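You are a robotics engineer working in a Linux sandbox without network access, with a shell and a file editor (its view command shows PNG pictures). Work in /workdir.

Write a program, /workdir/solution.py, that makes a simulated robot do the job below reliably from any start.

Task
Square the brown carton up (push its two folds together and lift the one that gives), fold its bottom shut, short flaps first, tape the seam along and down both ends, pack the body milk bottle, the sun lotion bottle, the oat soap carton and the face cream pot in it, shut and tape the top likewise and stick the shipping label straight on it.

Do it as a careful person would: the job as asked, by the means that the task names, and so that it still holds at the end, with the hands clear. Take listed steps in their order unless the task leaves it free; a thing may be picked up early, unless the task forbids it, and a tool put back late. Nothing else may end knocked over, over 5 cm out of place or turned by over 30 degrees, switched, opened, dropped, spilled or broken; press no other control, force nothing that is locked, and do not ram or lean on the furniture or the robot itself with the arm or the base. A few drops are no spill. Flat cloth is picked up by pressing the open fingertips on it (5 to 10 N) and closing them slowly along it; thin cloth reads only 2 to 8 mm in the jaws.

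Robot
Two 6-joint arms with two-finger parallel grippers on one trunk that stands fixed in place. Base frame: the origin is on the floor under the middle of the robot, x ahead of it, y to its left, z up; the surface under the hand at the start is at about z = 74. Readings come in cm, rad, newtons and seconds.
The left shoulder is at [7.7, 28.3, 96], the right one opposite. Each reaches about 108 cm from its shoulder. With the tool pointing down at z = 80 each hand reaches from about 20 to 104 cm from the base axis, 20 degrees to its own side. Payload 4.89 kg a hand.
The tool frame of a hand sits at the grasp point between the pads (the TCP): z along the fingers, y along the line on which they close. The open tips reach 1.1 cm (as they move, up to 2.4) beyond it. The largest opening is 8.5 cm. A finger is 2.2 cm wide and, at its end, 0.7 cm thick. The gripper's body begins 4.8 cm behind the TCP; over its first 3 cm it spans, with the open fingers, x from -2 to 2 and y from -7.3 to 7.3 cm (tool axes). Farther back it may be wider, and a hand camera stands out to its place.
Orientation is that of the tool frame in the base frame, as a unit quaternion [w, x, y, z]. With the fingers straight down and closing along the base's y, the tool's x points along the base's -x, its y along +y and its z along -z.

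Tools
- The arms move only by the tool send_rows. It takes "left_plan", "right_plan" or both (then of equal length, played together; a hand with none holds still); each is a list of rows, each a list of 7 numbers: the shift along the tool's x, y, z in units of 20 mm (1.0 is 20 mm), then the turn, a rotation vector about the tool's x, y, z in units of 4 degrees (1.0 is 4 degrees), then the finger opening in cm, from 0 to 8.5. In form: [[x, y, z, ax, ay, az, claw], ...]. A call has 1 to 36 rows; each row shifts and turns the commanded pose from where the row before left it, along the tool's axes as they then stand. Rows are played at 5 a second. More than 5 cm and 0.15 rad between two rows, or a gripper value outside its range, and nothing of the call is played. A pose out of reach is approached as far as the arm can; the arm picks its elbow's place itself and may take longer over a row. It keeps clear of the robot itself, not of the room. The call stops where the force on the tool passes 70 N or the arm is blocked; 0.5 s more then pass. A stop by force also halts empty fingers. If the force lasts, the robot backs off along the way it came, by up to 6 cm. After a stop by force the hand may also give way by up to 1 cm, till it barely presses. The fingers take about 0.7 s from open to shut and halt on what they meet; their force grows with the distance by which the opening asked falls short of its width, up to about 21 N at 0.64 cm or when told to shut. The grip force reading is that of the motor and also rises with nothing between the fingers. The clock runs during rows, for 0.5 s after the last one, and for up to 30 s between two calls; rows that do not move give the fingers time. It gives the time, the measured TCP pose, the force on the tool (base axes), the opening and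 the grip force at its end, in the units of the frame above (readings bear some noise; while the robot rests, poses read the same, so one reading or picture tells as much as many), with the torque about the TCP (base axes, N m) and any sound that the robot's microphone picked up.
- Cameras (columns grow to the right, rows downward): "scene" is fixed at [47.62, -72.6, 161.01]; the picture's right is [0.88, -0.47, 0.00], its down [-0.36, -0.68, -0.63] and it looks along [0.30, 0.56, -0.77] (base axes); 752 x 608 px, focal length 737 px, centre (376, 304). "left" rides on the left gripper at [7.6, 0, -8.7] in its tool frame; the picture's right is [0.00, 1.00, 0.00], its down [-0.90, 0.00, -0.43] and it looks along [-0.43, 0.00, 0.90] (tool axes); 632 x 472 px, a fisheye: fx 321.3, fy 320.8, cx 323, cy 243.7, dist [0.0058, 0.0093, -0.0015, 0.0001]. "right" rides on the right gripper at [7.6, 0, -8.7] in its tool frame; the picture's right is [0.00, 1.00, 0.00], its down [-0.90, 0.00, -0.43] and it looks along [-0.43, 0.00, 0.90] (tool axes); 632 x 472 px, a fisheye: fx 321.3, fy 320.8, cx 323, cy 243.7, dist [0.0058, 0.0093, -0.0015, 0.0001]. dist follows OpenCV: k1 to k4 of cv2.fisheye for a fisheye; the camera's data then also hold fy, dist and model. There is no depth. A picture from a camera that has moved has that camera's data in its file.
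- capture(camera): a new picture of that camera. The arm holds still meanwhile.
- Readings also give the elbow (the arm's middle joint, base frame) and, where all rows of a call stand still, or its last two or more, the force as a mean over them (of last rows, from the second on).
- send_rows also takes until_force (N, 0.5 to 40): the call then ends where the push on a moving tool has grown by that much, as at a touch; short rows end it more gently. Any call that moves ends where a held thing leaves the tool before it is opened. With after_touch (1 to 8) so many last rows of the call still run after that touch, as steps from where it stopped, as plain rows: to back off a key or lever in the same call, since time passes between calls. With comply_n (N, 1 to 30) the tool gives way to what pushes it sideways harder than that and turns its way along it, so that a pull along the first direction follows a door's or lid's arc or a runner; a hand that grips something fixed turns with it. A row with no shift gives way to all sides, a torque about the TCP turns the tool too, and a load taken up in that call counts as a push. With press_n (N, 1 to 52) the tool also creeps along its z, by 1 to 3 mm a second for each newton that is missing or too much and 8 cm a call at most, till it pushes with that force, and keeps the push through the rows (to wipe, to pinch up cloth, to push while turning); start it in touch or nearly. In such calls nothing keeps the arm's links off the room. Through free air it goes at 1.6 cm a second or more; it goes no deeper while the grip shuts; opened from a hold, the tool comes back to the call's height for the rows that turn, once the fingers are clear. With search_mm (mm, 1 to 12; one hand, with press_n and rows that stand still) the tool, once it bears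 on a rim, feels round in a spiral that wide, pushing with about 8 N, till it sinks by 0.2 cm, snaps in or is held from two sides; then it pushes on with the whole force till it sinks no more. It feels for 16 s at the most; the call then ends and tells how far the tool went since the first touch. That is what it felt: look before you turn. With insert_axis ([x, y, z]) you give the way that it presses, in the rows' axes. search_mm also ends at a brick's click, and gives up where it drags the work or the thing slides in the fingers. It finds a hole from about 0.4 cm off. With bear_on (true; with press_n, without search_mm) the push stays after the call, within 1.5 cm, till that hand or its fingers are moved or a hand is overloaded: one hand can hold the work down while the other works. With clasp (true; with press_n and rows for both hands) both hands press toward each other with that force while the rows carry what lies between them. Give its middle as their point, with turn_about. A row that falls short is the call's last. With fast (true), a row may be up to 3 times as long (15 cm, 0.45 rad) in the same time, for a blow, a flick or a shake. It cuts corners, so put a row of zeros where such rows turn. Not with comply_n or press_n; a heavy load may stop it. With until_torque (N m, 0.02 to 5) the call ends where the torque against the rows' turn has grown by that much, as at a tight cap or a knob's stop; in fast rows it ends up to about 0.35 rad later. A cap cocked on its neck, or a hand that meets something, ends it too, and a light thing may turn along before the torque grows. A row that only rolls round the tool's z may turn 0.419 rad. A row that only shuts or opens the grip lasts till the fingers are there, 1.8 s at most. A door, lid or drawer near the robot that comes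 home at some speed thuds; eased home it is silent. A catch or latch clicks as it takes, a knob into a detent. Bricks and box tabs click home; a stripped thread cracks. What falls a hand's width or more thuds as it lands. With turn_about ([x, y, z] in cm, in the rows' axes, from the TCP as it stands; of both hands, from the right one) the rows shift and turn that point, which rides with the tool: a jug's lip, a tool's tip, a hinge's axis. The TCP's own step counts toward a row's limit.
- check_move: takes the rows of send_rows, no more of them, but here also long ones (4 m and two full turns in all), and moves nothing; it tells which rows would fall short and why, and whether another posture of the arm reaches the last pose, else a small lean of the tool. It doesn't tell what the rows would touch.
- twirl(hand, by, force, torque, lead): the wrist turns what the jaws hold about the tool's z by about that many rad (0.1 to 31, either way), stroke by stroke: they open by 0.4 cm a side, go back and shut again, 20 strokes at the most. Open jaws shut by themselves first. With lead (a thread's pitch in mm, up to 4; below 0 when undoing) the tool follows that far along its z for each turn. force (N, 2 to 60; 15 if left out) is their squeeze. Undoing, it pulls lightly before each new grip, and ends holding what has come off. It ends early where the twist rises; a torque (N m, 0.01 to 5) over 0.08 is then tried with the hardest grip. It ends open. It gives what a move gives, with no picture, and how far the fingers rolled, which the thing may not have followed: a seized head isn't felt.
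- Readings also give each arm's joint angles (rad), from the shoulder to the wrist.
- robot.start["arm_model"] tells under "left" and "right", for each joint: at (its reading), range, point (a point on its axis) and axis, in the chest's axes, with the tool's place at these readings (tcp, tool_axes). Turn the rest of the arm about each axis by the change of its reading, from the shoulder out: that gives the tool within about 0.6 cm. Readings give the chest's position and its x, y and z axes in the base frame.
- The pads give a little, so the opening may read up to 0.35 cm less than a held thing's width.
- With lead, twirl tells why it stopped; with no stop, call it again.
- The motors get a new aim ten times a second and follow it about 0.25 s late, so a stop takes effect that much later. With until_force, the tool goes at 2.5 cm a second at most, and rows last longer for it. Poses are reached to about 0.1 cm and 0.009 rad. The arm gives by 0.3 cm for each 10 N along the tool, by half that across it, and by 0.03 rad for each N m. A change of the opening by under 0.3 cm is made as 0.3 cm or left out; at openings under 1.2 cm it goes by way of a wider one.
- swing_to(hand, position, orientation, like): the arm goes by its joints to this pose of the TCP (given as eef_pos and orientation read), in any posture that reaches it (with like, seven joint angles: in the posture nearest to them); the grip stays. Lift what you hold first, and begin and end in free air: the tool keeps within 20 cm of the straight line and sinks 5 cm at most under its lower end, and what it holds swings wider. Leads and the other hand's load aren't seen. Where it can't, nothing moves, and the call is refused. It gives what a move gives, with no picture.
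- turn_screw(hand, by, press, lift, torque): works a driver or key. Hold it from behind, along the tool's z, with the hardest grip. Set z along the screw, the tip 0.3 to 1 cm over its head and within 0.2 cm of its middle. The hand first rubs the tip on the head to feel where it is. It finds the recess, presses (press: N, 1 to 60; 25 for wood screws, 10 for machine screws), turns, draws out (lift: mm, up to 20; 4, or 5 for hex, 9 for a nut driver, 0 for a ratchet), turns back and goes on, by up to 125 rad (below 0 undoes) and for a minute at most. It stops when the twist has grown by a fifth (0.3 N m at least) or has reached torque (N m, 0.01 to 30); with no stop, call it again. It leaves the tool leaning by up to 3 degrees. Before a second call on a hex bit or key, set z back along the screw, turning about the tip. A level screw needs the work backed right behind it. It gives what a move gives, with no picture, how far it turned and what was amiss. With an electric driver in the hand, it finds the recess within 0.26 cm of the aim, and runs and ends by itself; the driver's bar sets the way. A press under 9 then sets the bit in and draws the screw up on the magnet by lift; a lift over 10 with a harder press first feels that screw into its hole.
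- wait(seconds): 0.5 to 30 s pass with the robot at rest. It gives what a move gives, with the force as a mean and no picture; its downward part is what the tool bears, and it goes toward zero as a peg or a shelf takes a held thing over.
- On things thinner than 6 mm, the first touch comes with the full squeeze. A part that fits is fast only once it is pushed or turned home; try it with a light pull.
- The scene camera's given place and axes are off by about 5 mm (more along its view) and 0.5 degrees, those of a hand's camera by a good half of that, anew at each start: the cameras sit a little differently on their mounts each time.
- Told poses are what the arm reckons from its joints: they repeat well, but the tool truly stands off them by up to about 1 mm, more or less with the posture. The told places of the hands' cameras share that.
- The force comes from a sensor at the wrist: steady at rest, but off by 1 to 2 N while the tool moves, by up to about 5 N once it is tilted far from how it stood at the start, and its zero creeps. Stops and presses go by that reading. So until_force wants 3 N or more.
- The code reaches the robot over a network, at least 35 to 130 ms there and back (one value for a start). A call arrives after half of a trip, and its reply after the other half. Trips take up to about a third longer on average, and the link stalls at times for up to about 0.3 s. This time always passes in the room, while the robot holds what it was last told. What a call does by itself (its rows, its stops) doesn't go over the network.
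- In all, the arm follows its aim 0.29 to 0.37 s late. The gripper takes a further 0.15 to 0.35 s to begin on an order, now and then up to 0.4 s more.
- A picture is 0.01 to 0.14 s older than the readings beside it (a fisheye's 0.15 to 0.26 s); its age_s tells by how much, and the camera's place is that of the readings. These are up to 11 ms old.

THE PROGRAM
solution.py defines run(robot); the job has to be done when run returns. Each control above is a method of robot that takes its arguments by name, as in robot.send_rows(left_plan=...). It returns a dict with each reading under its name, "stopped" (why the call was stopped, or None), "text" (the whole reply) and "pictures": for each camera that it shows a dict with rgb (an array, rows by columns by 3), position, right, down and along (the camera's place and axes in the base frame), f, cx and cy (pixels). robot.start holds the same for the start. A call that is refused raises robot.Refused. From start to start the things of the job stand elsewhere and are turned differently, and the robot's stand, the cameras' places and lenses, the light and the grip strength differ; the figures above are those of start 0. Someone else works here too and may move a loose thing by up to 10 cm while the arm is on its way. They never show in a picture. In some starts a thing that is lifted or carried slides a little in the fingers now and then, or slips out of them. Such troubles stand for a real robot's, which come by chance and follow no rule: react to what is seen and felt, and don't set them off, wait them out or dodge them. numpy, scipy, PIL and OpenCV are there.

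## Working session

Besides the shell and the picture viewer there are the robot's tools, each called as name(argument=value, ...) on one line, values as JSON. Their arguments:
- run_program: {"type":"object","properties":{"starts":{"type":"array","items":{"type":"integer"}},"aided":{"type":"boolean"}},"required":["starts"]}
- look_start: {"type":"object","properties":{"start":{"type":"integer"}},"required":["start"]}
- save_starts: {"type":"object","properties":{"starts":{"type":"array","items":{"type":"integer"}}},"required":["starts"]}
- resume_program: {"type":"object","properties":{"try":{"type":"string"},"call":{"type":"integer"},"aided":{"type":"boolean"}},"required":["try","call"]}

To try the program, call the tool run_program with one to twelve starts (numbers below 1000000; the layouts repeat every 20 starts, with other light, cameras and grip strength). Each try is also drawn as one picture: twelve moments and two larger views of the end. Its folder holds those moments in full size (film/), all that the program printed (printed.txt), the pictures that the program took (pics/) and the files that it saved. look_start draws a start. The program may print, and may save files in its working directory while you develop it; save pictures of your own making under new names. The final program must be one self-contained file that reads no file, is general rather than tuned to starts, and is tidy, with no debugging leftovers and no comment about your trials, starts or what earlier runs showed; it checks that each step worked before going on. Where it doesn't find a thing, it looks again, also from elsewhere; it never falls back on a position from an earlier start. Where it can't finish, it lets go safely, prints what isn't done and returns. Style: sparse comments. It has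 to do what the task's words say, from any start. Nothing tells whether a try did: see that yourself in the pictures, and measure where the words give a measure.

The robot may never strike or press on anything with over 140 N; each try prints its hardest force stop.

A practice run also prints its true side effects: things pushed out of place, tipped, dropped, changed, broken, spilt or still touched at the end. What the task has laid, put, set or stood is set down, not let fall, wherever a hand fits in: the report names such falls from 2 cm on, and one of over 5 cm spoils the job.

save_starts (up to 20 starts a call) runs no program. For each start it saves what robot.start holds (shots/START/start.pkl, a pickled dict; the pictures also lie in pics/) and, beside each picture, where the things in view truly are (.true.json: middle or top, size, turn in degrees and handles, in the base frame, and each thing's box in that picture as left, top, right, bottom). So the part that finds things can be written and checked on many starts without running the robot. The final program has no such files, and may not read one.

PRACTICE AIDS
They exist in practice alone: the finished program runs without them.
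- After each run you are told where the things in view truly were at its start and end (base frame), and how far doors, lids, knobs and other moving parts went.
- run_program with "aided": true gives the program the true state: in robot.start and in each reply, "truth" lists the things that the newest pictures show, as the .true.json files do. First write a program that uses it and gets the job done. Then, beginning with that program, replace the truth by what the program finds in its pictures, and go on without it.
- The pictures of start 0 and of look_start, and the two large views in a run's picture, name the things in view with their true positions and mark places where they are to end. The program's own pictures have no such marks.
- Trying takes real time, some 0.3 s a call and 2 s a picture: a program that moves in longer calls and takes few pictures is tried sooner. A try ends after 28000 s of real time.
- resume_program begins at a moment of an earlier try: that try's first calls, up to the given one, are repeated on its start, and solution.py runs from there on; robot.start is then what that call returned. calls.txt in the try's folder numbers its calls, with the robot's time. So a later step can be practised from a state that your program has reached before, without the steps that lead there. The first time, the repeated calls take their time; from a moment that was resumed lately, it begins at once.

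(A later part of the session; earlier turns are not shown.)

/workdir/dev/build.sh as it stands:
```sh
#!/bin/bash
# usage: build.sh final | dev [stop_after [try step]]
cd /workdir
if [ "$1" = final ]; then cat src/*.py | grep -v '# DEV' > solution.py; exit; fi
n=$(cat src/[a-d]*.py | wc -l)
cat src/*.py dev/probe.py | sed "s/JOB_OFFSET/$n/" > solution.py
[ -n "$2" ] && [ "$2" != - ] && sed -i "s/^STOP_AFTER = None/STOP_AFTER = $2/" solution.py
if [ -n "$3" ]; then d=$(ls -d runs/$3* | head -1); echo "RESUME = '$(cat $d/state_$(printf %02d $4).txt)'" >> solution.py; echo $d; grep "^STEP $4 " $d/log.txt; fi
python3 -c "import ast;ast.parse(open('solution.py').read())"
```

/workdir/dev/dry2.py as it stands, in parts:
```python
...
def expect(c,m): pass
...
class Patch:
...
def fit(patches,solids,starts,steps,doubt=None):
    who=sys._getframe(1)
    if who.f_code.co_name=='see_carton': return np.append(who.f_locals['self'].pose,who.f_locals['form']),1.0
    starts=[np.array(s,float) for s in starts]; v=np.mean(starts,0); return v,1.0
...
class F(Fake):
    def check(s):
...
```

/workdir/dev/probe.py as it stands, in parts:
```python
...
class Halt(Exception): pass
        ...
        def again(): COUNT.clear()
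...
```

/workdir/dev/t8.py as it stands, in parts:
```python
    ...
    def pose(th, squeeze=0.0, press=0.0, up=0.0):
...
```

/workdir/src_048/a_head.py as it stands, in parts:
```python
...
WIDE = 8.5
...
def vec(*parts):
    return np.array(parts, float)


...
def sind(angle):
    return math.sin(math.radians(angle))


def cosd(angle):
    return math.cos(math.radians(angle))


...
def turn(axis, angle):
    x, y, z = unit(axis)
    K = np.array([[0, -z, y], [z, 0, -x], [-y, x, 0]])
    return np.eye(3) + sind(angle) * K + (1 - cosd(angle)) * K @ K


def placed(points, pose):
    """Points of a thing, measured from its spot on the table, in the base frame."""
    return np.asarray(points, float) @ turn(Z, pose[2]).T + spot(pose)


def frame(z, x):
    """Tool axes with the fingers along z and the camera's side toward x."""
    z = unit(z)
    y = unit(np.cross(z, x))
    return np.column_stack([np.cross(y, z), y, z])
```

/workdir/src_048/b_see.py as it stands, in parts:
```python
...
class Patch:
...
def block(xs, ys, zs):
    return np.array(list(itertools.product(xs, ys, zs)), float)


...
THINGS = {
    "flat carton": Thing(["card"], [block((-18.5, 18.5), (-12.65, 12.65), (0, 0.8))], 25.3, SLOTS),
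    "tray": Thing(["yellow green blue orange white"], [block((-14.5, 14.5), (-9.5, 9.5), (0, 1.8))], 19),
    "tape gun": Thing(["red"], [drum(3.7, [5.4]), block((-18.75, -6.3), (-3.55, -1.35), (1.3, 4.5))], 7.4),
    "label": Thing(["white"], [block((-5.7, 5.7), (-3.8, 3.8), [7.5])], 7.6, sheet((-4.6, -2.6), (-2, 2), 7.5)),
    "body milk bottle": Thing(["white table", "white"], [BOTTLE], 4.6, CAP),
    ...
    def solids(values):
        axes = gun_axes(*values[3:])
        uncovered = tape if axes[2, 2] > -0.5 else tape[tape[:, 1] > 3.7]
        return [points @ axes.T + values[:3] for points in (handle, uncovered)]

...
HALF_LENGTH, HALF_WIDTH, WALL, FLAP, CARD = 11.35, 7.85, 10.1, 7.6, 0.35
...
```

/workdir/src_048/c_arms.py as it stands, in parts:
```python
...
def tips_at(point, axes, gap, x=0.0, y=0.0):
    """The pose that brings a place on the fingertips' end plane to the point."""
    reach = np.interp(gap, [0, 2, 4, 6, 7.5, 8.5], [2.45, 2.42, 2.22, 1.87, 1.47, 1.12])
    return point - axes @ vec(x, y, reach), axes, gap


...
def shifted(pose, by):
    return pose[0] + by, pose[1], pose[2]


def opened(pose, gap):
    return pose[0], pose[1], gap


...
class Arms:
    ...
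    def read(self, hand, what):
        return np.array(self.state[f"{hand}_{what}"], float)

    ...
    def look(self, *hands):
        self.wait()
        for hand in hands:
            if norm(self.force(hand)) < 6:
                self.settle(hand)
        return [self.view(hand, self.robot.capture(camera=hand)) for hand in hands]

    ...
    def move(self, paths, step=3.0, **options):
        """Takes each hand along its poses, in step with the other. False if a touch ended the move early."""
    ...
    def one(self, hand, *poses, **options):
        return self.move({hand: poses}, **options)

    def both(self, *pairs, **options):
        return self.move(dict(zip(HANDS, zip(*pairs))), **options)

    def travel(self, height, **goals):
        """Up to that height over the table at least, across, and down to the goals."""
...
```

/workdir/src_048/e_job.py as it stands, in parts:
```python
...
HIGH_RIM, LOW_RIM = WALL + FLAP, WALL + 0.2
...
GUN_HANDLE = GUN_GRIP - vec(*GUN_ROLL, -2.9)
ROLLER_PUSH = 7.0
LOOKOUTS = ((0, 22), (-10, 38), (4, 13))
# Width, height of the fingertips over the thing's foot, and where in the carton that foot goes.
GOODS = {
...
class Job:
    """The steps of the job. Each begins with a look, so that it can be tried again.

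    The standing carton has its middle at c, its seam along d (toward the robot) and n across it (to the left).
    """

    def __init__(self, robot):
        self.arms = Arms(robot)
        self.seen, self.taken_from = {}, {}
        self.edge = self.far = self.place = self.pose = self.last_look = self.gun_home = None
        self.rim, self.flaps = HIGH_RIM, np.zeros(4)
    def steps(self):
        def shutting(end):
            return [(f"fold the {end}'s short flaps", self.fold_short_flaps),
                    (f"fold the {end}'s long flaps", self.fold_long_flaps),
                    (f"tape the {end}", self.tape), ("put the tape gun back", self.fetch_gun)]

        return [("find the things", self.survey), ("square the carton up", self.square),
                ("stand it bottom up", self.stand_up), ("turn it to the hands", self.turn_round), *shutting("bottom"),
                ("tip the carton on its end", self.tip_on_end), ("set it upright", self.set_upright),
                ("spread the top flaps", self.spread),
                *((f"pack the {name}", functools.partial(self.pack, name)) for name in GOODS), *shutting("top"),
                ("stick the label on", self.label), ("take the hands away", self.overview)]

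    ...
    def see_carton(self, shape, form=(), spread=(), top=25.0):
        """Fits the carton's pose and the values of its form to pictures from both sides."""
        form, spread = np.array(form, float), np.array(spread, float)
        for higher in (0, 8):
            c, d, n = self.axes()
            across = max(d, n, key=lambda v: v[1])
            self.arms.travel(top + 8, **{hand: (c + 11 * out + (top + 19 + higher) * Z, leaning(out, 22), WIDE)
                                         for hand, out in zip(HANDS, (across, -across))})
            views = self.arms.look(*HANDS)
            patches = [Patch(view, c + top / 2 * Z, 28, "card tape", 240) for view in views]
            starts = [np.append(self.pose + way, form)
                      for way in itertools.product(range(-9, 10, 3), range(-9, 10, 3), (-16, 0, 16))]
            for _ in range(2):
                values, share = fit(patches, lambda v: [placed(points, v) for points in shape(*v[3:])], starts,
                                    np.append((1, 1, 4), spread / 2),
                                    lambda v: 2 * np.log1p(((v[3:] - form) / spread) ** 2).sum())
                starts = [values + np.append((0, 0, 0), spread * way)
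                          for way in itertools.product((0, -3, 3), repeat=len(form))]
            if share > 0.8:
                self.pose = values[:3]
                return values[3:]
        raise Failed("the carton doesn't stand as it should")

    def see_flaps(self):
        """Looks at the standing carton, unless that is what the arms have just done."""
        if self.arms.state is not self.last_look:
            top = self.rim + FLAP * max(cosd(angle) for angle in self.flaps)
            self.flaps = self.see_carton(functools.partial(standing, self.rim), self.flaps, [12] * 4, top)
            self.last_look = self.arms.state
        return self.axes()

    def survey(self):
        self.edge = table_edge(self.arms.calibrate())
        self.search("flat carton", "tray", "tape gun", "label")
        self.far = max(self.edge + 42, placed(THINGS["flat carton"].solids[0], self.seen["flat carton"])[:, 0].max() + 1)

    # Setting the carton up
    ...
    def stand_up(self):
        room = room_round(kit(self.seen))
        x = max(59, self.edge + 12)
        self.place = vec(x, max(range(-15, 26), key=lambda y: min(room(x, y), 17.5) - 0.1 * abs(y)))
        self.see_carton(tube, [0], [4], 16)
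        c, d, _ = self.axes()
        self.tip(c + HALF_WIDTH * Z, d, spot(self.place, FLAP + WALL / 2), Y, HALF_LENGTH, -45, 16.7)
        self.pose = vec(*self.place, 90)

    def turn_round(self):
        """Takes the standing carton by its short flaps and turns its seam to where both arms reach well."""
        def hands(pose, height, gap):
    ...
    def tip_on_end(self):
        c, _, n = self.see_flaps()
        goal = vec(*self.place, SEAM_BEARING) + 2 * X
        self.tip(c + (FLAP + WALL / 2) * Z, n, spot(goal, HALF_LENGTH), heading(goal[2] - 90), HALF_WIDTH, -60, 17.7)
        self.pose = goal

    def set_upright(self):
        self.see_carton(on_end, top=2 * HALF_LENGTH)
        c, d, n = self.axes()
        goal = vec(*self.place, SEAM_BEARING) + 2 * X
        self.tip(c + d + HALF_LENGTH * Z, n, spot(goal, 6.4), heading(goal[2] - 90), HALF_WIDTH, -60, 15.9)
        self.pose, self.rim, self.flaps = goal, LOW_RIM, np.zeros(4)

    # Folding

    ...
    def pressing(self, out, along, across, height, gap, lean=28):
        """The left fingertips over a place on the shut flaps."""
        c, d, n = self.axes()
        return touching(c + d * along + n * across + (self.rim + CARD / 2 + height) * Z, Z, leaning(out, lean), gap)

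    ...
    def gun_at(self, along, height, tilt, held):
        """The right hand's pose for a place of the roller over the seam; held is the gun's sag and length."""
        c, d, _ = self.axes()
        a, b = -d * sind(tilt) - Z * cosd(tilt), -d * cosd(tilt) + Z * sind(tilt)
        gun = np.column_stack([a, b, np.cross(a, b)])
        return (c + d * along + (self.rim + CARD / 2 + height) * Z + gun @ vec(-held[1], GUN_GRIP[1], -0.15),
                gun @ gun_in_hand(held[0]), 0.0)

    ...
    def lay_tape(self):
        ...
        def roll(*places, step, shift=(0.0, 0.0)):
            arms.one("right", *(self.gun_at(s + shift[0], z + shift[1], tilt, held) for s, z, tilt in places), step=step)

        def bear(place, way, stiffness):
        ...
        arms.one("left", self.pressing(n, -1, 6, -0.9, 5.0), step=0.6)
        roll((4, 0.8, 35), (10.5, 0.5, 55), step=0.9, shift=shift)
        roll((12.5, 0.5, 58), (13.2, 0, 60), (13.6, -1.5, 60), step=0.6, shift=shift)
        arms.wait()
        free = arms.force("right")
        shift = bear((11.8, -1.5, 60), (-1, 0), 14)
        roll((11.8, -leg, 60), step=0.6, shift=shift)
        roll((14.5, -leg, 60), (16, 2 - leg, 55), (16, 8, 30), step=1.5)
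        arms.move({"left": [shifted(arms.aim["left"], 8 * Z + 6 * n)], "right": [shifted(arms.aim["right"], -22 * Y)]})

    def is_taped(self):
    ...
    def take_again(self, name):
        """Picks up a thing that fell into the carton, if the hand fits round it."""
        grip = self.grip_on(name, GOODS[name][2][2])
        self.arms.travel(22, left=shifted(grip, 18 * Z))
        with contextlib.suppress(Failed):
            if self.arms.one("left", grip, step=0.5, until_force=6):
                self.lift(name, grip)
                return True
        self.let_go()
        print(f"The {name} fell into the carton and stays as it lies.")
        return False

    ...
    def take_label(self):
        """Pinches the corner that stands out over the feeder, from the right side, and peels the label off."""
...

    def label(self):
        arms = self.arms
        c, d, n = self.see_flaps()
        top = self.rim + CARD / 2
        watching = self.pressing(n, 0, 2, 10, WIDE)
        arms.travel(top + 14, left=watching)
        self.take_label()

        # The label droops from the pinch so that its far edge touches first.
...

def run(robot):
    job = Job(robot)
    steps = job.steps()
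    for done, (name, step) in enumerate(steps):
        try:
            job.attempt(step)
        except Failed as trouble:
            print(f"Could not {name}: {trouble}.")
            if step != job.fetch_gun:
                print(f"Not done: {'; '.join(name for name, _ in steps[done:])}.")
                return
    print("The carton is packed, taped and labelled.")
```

View /workdir/view/legs.png

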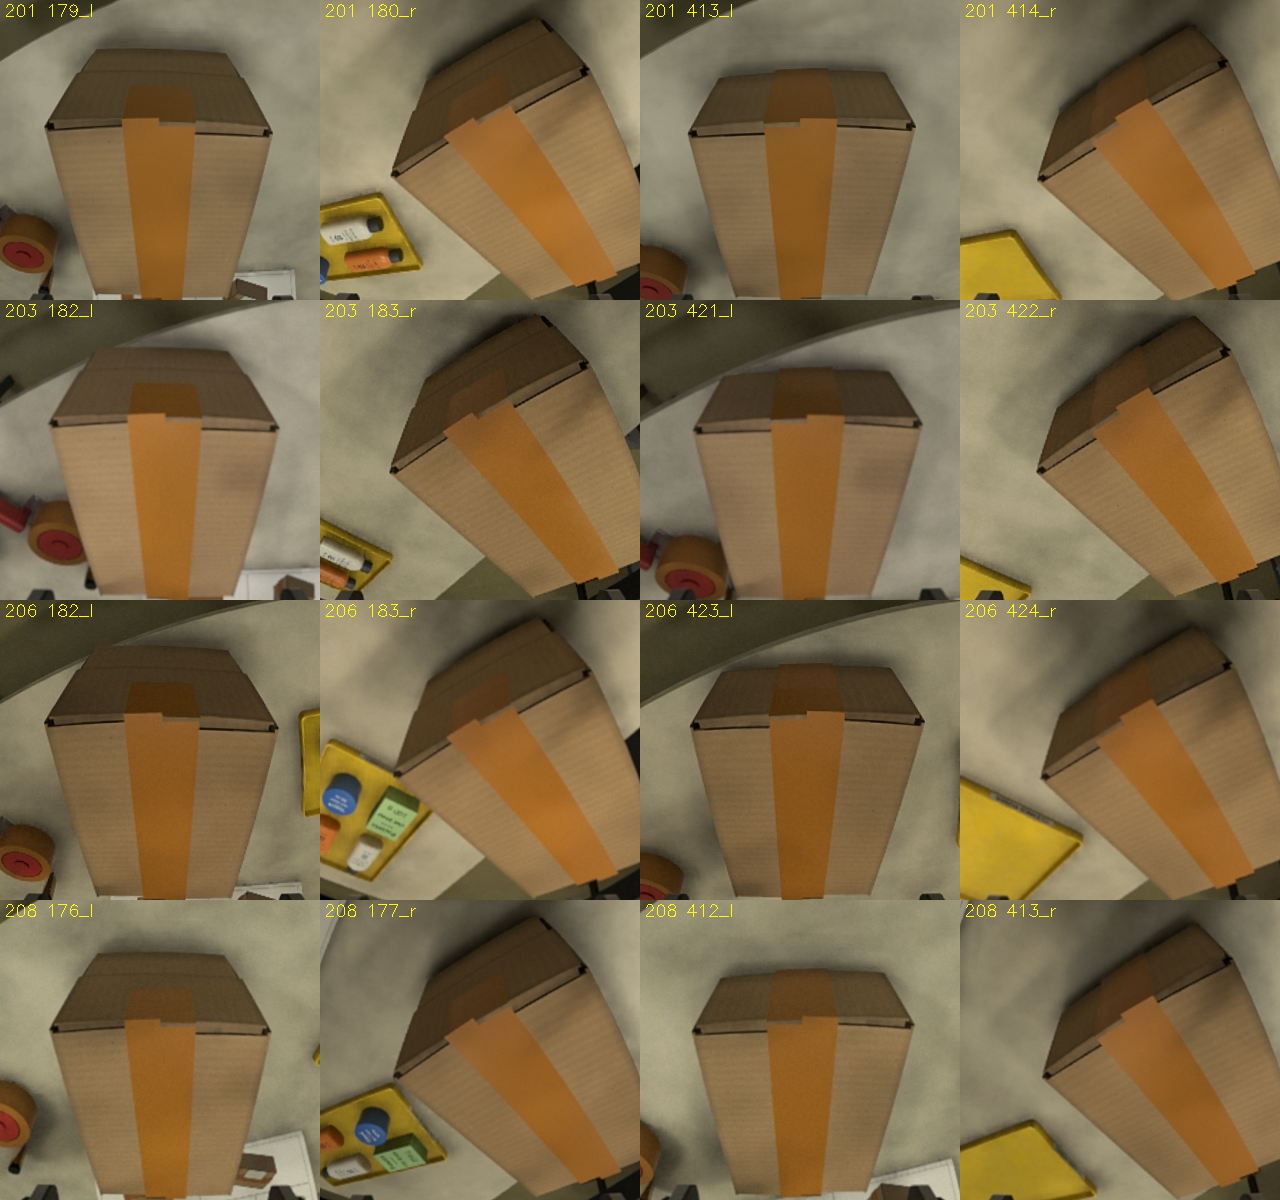

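```bash
cd /workdir; python3 - <<'E'
p='src/e_job.py'; s=open(p).read()
def rep(a,b,n=1):
    global s
    assert s.count(a)==n,(s.count(a),a); s=s.replace(a,b)
rep('''    """The steps of the job. Each begins with a look, so that it can be tried again.
''','''    """The steps of the job. Each begins with a look, so that it can be tried again, and ends with a check.
''')
rep('''                ("stick the label on", self.label), ("take the hands away", self.overview)]''',
    '''                ("lay the label on", self.lay_label), ("press the label down", self.press_label),
                ("take the hands away", self.overview)]''')
rep('''        """Fits the carton's pose and the values of its form to pictures from both sides."""
        form, spread = np.array(form, float), np.array(spread, float)
''','''        """Fits the carton's pose and form to pictures from both sides, unless the arms have just done so."""
        form, spread = np.array(form, float), np.array(spread, float)
        if self.arms.state is self.last_look:
            return form
''')
rep('''                self.pose = values[:3]
                return values[3:]''','''                self.pose, self.last_look = values[:3], self.arms.state
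                return values[3:]''')
rep('''        """Looks at the standing carton, unless that is what the arms have just done."""
        if self.arms.state is not self.last_look:
            top = self.rim + FLAP * max(cosd(angle) for angle in self.flaps)
            self.flaps = self.see_carton(functools.partial(standing, self.rim), self.flaps, [12] * 4, top)
            self.last_look = self.arms.state
        return self.axes()
''','''        top = self.rim + FLAP * max(cosd(angle) for angle in self.flaps)
        self.flaps = self.see_carton(functools.partial(standing, self.rim), self.flaps, [12] * 4, top)
        return self.axes()
''')
rep('''        self.far = max(self.edge + 42, placed(THINGS["flat carton"].solids[0], self.seen["flat carton"])[:, 0].max() + 1)
''','''        corners = placed(THINGS["flat carton"].solids[0], self.seen["flat carton"])
        self.far = max(self.edge + 42, corners[:, 0].max() + 1)
''')
rep('''        self.pose = vec(*self.place, 90)

''','''        self.pose = vec(*self.place, 90)
        self.see_flaps()

''')
rep('''HALF_WIDTH, -60, 17.7)
        self.pose = goal
''','''HALF_WIDTH, -60, 17.7)
        self.pose = goal
        self.see_carton(on_end, top=2 * HALF_LENGTH)
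''')
rep('''        self.pose, self.rim, self.flaps = goal, LOW_RIM, np.zeros(4)
''','''        self.pose, self.rim, self.flaps = goal, LOW_RIM, np.zeros(4)
        self.see_flaps()
''')
rep('''            arms.one("right", *(self.gun_at(s + shift[0], z + shift[1], tilt, held) for s, z, tilt in places), step=step)
''','''            poses = [self.gun_at(along + shift[0], up + shift[1], tilt, held) for along, up, tilt in places]
            arms.one("right", *poses, step=step)
''')
rep('''        arms.move({"left": [shifted(arms.aim["left"], 8 * Z + 6 * n)], "right": [shifted(arms.aim["right"], -22 * Y)]})
''','''        arms.both([shifted(arms.aim["left"], 8 * Z + 6 * n), shifted(arms.aim["right"], 12 * X - 22 * Y)])
''')
a=s.index('    def label(self):'); b=s.index('def run(robot):')
s=s[:a]+'''    def lay_label(self):
        arms = self.arms
        c, d, n = self.see_flaps()
        top = self.rim + CARD / 2
        arms.travel(top + 14, left=self.pressing(n, 0, 2, 10, WIDE))
        self.take_label()

        # The label droops from the pinch so that its far edge touches first.
        aim = c + LABEL_ACROSS * n + top * Z
        axes, pinch = frame(n * cosd(20) - Z * sind(20), d), aim + 4.7 * d + (3.8 - 5.8 * cosd(20)) * n

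        def holding(back, height, gap=0.0):
            return opened(tips_at(pinch - back * n + height * Z, axes, 0.0), gap)

        def hanging(values):
            paper = block(np.linspace(-10.4, 1, 5), (-2.0, 5.8), [0])
            paper[:, 2] = -0.015 * paper[:, 0] ** 2
            plane = np.array([d, n * cosd(28) - Z * sind(28), Z * cosd(28) + n * sind(28)])
            return [pinch + 4.5 * Z + (paper @ turn(Z, values[2]).T + vec(*values[:2], 0)) @ plane]

        arms.travel(top + 12, right=holding(0, 4.5))
        values, share = fit([Patch(arms.look("left")[0], aim + 3 * Z, 12, "white")], hanging,
                            list(itertools.product((-1, 0, 1), (-1, 0, 1), range(-20, 21, 5))), (0.4, 0.4, 3))
        expect(share > 0.55, "the label isn't in the fingers")
        axes, pinch = turn(Z, values[2]) @ axes, pinch - d * values[0] - n * values[1]
        arms.one("right", holding(0, 4.5), holding(0, 2.0), step=0.5)
        arms.one("right", holding(0, 2.0, 1.0), holding(0, 2.0, 1.0), holding(0, 1.7, 1.0))
        arms.one("left", self.pressing(n, 0, -1.0, 4, 6.0), self.pressing(n, 0, -2.0, 2, 6.0))
        arms.one("left", self.pressing(n, 0, -2.0, -0.5, 6.0), step=0.4)
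        arms.one("right", holding(5, 1.7, 1.0), step=0.5)
        arms.one("right", holding(12, 8, 1.0))

    def press_label(self):
        arms = self.arms
        c, _, n = self.axes()
        top = self.rim + CARD / 2
        for across, gap in itertools.product((-0.7, -3.0, -5.4), (8.0, 2.6)):
            above = self.pressing(n, 0, across, 1.5, gap, 8)
            arms.one("left", shifted(arms.aim["left"], 2 * Z), above, above, above, step=1.0)
            arms.one("left", shifted(above, -2 * Z), step=0.4)
        arms.one("left", shifted(arms.aim["left"], 3 * Z), self.pressing(n, 0, 2, 10, WIDE))
        aim = c + LABEL_ACROSS * n + top * Z
        stuck, share = fit([Patch(arms.look("left")[0], aim, 12, "white")],
                           lambda pose: [placed(block((-5.7, 5.7), (-3.8, 3.8), [top]), pose)],
                           [(aim[0], aim[1], self.pose[2])], (0.5, 0.5, 3))
        expect(share > 0.75 and abs(stuck[2] - self.pose[2]) < 5, "it doesn't lie flat and straight")


'''+s[b:]
rep('''ROLLER_PUSH = 7.0
''','''ROLLER_PUSH = 7.0
LABEL_ACROSS = -3.0
''')
open(p,'w').write(s)
E
cat dev/dry2.py | head -90; grep -h "FIT.* label:" runs/0[34]*/log.txt | awk '{print $3,$4,$5,$6,$8}' | tail -40 | column -c 200
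```

```text
import sys, glob; sys.path.insert(0,'/workdir/dev')
from fake import Fake, ARM, IDX, box_dist, dist
import pickle
for f in sorted(glob.glob('/workdir/src/*.py')): exec(compile(open(f).read(),f,'exec'))
np.set_printoptions(precision=1, suppress=True, linewidth=200)
L=pickle.load(open('/workdir/dev/layouts.pkl','rb'))
LIM=dict(err=-0.2, lim=10, sing=12, self=2, stand=3, other=2, table=0.8, board=3, tray=0.0, gun=0.5, feeder=0.5, carton=0.3, flap=0.3)
def expect(c,m): pass
def table_edge(v): return W['edge']
def locate(views,name,*a,**k): return None if W.get(name) is None else W[name].copy()
class Patch:
    def __init__(s,*a,**k): s.score=np.zeros((4,4))
def share_of(*a): return 1
def fit(patches,solids,starts,steps,doubt=None):
    who=sys._getframe(1)
    if who.f_code.co_name=='see_carton': return np.append(who.f_locals['self'].pose,who.f_locals['form']),1.0
    starts=[np.array(s,float) for s in starts]; v=np.mean(starts,0); return v,1.0
Arms.calibrate=lambda self:[None,None]; Arms.view=lambda self,h,r:None; Arms.check_hold=lambda self,h:None
def force(self,hand):
    who=sys._getframe(1).f_code.co_name; fr=sys._getframe(1)
    if who=='bear': l=fr.f_locals; return -7*(l['d']*l['way'][0]+Z*l['way'][1])
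    if who=='<genexpr>' and fr.f_back.f_code.co_name=='tip': return vec(9,0,0)
    return np.zeros(3)
Arms.force=force
_slide=Job.slide
def slide(self,route): _slide(self,route); W['flat carton']=route[-1]
Job.slide=slide
GUN=np.array([(a,b,c,r,11) for a,b,c,r in [(0,0,-1.4,1.4),(0,0,1.4,1.4),(-3,0.5,0,2.4),(-28,3.45,0,1.6),(-25,3.45,0,1.6)]+[(-10.55+3*cosd(t),5.9+3*sind(t),0,2.7) for t in range(0,360,45)]])
class F(Fake):
    def check(s):
        job=s.job; s.extra={}; s.boxes={}
        B=lambda pose,c,half:(placed(c,pose),turn(Z,pose[2]),vec(*half))
        Rb=turn(Y,25); s.boxes['board']=(vec(W['edge']+45,0,74)+Rb@vec(0,0,22),Rb,vec(.3,32,22))
        s.boxes['tray']=B(W['tray'],(0,0,.9),(14.5,9.5,.9)); s.boxes['tray.top']=B(W['tray'],(0,0,2),(12,7,2))
        s.boxes['feeder']=B(W['label'],(2.5,0,3.4),(5.5,5.5,3.4))
        if 'right' in job.arms.holding:
            E=GUN.copy(); E[:,:3]=(E[:,:3]-vec(-20.65,3.45,0))@gun_in_hand(5.5); s.extra['right']=E
        else:
            s.boxes['gun']=B(W['tape gun'],(0,0,2.9),(4.8,4.8,2.9)); s.boxes['gun.h']=B(W['tape gun'],(-12.5,-2.45,2.9),(6.3,1.1,1.6))
        st=s.stepname
        if any(k in st for k in ('fold the','tape the','spread','label','turn it')) : s.boxes['carton']=B(job.pose,(0,0,job.rim/2),(11.35,7.85,job.rim/2))
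        if 'pack' in st:
            for sg in (1,-1):
                s.boxes['carton.l%d'%sg]=B(job.pose,(0,sg*7.68,5.15),(11.35,.18,5.15)); s.boxes['carton.s%d'%sg]=B(job.pose,(sg*11.18,0,8.6),(.18,7.5,8.6))
                Rf=turn(Z,job.pose[2])@turn(X,-sg*62); s.boxes['flap.%d'%sg]=(placed((0,sg*7.68,10.3),job.pose)+Rf@vec(0,0,3.8),Rf,vec(11,.18,3.8))
        Fake.check(s)
    def note(s,k,v):
        if 'gun' in v[1:] and k.startswith(('table','carton')) and v[0]>-1.9: return
        fr=sys._getframe(2)
        while fr and not(fr.f_code.co_filename.endswith('e_job.py')): fr=fr.f_back
        Fake.note(s,k,(*v,'@%d'%fr.f_lineno) if fr else v)
def dry(s,rng=None):
    global W; W={k:(v.copy() if hasattr(v,'copy') else v) for k,v in L[s].items()}
    for n in GOODS:
        if W[n] is None: W[n]=W['tray'].copy()
    st=pickle.load(open('/workdir/shots/%d/start.pkl'%s,'rb'))
    f=F(W['edge'],{h:np.array(st[h+'_joint angles'])[IDX] for h in HANDS}); job=f.job=Job(f); out=[]
    for name,step in job.steps():
        f.stepname=name; step(); r=f.report(LIM)
        if r: out.append('  %s: %s'%(name,r))
    return '%d edge %.0f place %s t=%.0f\n'%(s,W['edge'],job.place,f.t)+'\n'.join(out)
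if __name__=='__main__':
    from multiprocessing import Pool
    with Pool(2) as p:
        for r in p.imap(dry,[int(a) for a in sys.argv[1:]] or range(20)): print(r,flush=True)bash: column: command not found
```

```bash
cd /workdir; cat dev/filt.py; OMP_NUM_THREADS=1 timeout 560 python3 dev/dry2.py 0 3 7 10 12 17 2>&1 | grep "edge\|tape the\|label\|Error\|File" | cut -c1-420
```

```text
import sys,re
BEN=[r'carton\.[lr]\[-0\.[0-9] link @\d+\]',r'carton\.r\[-2\.\d gun @\d+\]',r'gun\.h\.r\[-1\.\d link @\d+\]',r'table\.r\[-2\.\d gun @\d+\]',r'(carton\.l-1|flap\.-1)\.l\[-?0\.[0-3] cam @\d+\]',r'(carton\.l1|flap\.1)\.l\[-?0\.[0-3] box @\d+\]',r'other\[1\.\d finger finger @\d+\]',r'tray\.top\.l\[-0\.\d link @\d+\]']
for l in sys.stdin:
    for b in BEN: l=re.sub(b+' ?','',l)
    if not re.match(r'^  [^:]*: *$',l.rstrip('\n')): print(l.rstrip()[:300],flush=True)
0 edge 52 place [63.5  0. ] t=832
  tape the bottom: carton.r[-2.5 gun @504] gun.h.r[-1.0 link @403] table.r[-2.1 gun @86]
  tape the top: carton.r[-2.5 gun @504] gun.h.r[-1.0 link @403] table.r[-2.1 gun @86]
  lay the label on: other[1.5 finger finger @728]
3 edge 46 place [59. 10.] t=834
  tape the bottom: carton.r[-2.5 gun @504] gun.h.r[-1.0 link @403] table.r[-2.1 gun @86]
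  tape the top: carton.r[-2.5 gun @504] gun.h.r[-1.0 link @403] table.r[-2.1 gun @86]
  lay the label on: other[1.5 finger finger @728]
7 edge 42 place [59.  0.] t=827
  tape the bottom: carton.r[-2.5 gun @504] gun.h.r[-1.0 link @403] table.r[-2.1 gun @86]
  tape the top: carton.r[-2.5 gun @504] gun.h.r[-1.0 link @403] table.r[-2.1 gun @86]
  lay the label on: other[1.5 finger finger @728]
10 edge 56 place [68.2  0. ] t=814
  tape the bottom: carton.r[-2.5 gun @504] gun.h.r[-1.0 link @403] table.r[-2.1 gun @86]
  tape the top: carton.r[-2.5 gun @504] gun.h.r[-1.0 link @403] table.r[-2.1 gun @86]
  lay the label on: other[1.5 finger finger @728]
12 edge 52 place [63.5  0. ] t=822
  tape the bottom: board.r[2.1 gun @86] carton.r[-2.5 gun @504] gun.h.r[-1.0 link @403] table.r[-2.1 gun @86]
  tape the top: board.r[2.1 gun @86] carton.r[-2.5 gun @504] gun.h.r[-1.0 link @403] table.r[-2.1 gun @86]
  lay the label on: other[1.5 finger finger @728]
17 edge 46 place [59.  3.] t=855
  tape the bottom: carton.r[-2.5 gun @504] gun.h.r[-1.0 link @403] table.r[-2.1 gun @86]
  tape the top: carton.r[-2.5 gun @504] gun.h.r[-1.0 link @403] table.r[-2.1 gun @86]
  lay the label on: other[1.5 finger finger @728]
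```

```bash
cd /workdir; grep -h "FIT.* label:" runs/0[34]*/log.txt | awk '{print $3,$4,$5,$6,$8}' | tail -36 | paste - - - - 
```

```text
label:566 (0.32 0.01 -4.67) 0.88	label:581 (60.14 -3.07 155.41) 0.98	label:588 (0.03 0.10 -1.79) 0.92	label:603 (69.66 -3.10 157.90) 0.97
label:588 (-0.05 0.17 -2.31) 0.93	label:603 (60.32 -2.78 158.69) 0.96	label:595 (0.25 -0.01 -1.17) 0.93	label:610 (62.81 -2.72 160.21) 0.99
label:595 (0.27 -0.10 -1.56) 0.92	label:610 (59.33 -2.40 158.95) 0.97	label:595 (0.21 -0.13 -1.78) 0.93	label:610 (60.30 0.24 159.95) 0.96
label:595 (0.39 -0.16 -1.97) 0.92	label:610 (59.36 -2.50 158.97) 0.97	label:603 (-0.09 0.42 -0.33) 0.92	label:618 (62.17 -3.14 158.91) 0.97
label:603 (0.25 -0.15 -1.84) 0.93	label:618 (58.55 -2.67 159.44) 0.97	label:603 (0.25 -0.12 -3.14) 0.91	label:618 (60.44 -3.36 158.76) 0.96
label:603 (-0.08 -0.08 -0.94) 0.94	label:618 (59.67 -2.22 161.02) 0.99	label:603 (0.30 -0.04 -0.86) 0.92	label:618 (58.59 -2.65 159.24) 0.97
label:603 (-0.05 0.04 -2.05) 0.94	label:618 (60.78 -2.68 159.31) 0.97	label:603 (0.24 -0.09 -1.27) 0.90	label:618 (58.91 -2.52 156.89) 0.96
label:603 (0.10 0.08 -1.14) 0.91	label:618 (59.02 -3.59 160.69) 0.97	label:603 (-0.11 0.06 -2.97) 0.93	label:618 (59.09 -2.10 159.42) 0.98
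label:603 (0.05 -0.12 -3.28) 0.92	label:618 (59.38 -2.40 158.45) 0.96	label:603 (-0.10 0.20 -1.00) 0.92	label:618 (59.12 -2.24 158.66) 0.96
```

```bash
cd /workdir; grep -o "^  #[0-9]* [0-9]*s [a-z_]*:[0-9]*\|W[0-9]*" runs/047_start12/log.txt | paste -s -d' ' | sed 's/  #/\n#/g' | awk '$4!="" && $4!=last {print; last=$4}' | head -50 | paste - - - -
```

```text
#44 86s see_carton:134 W90 W90 	#60 126s fold_in_turn:309 W89 	#64 139s fold_in_turn:309 W90 	#67 147s fold_in_turn:313 W89 
#80 191s fold_in_turn:310 W88 	#83 200s fold_in_turn:309 W87 	#84 202s fold_in_turn:310 W88 	#86 207s fold_in_turn:313 W87 
#169 373s tip:239 W88 			
```

```bash
cd /workdir; sed -i 's/print(f"The {name} fell into the carton and stays as it lies.")/print(f"The {name} stays as it lies in the carton.")/' src/e_job.py; dev/build.sh final; python3 -c "import ast;ast.parse(open('solution.py').read())"; awk 'length>120' solution.py; python3 -m pyflakes solution.py 2>&1 | head
```

```text
python3.13: No module named pyflakes
```

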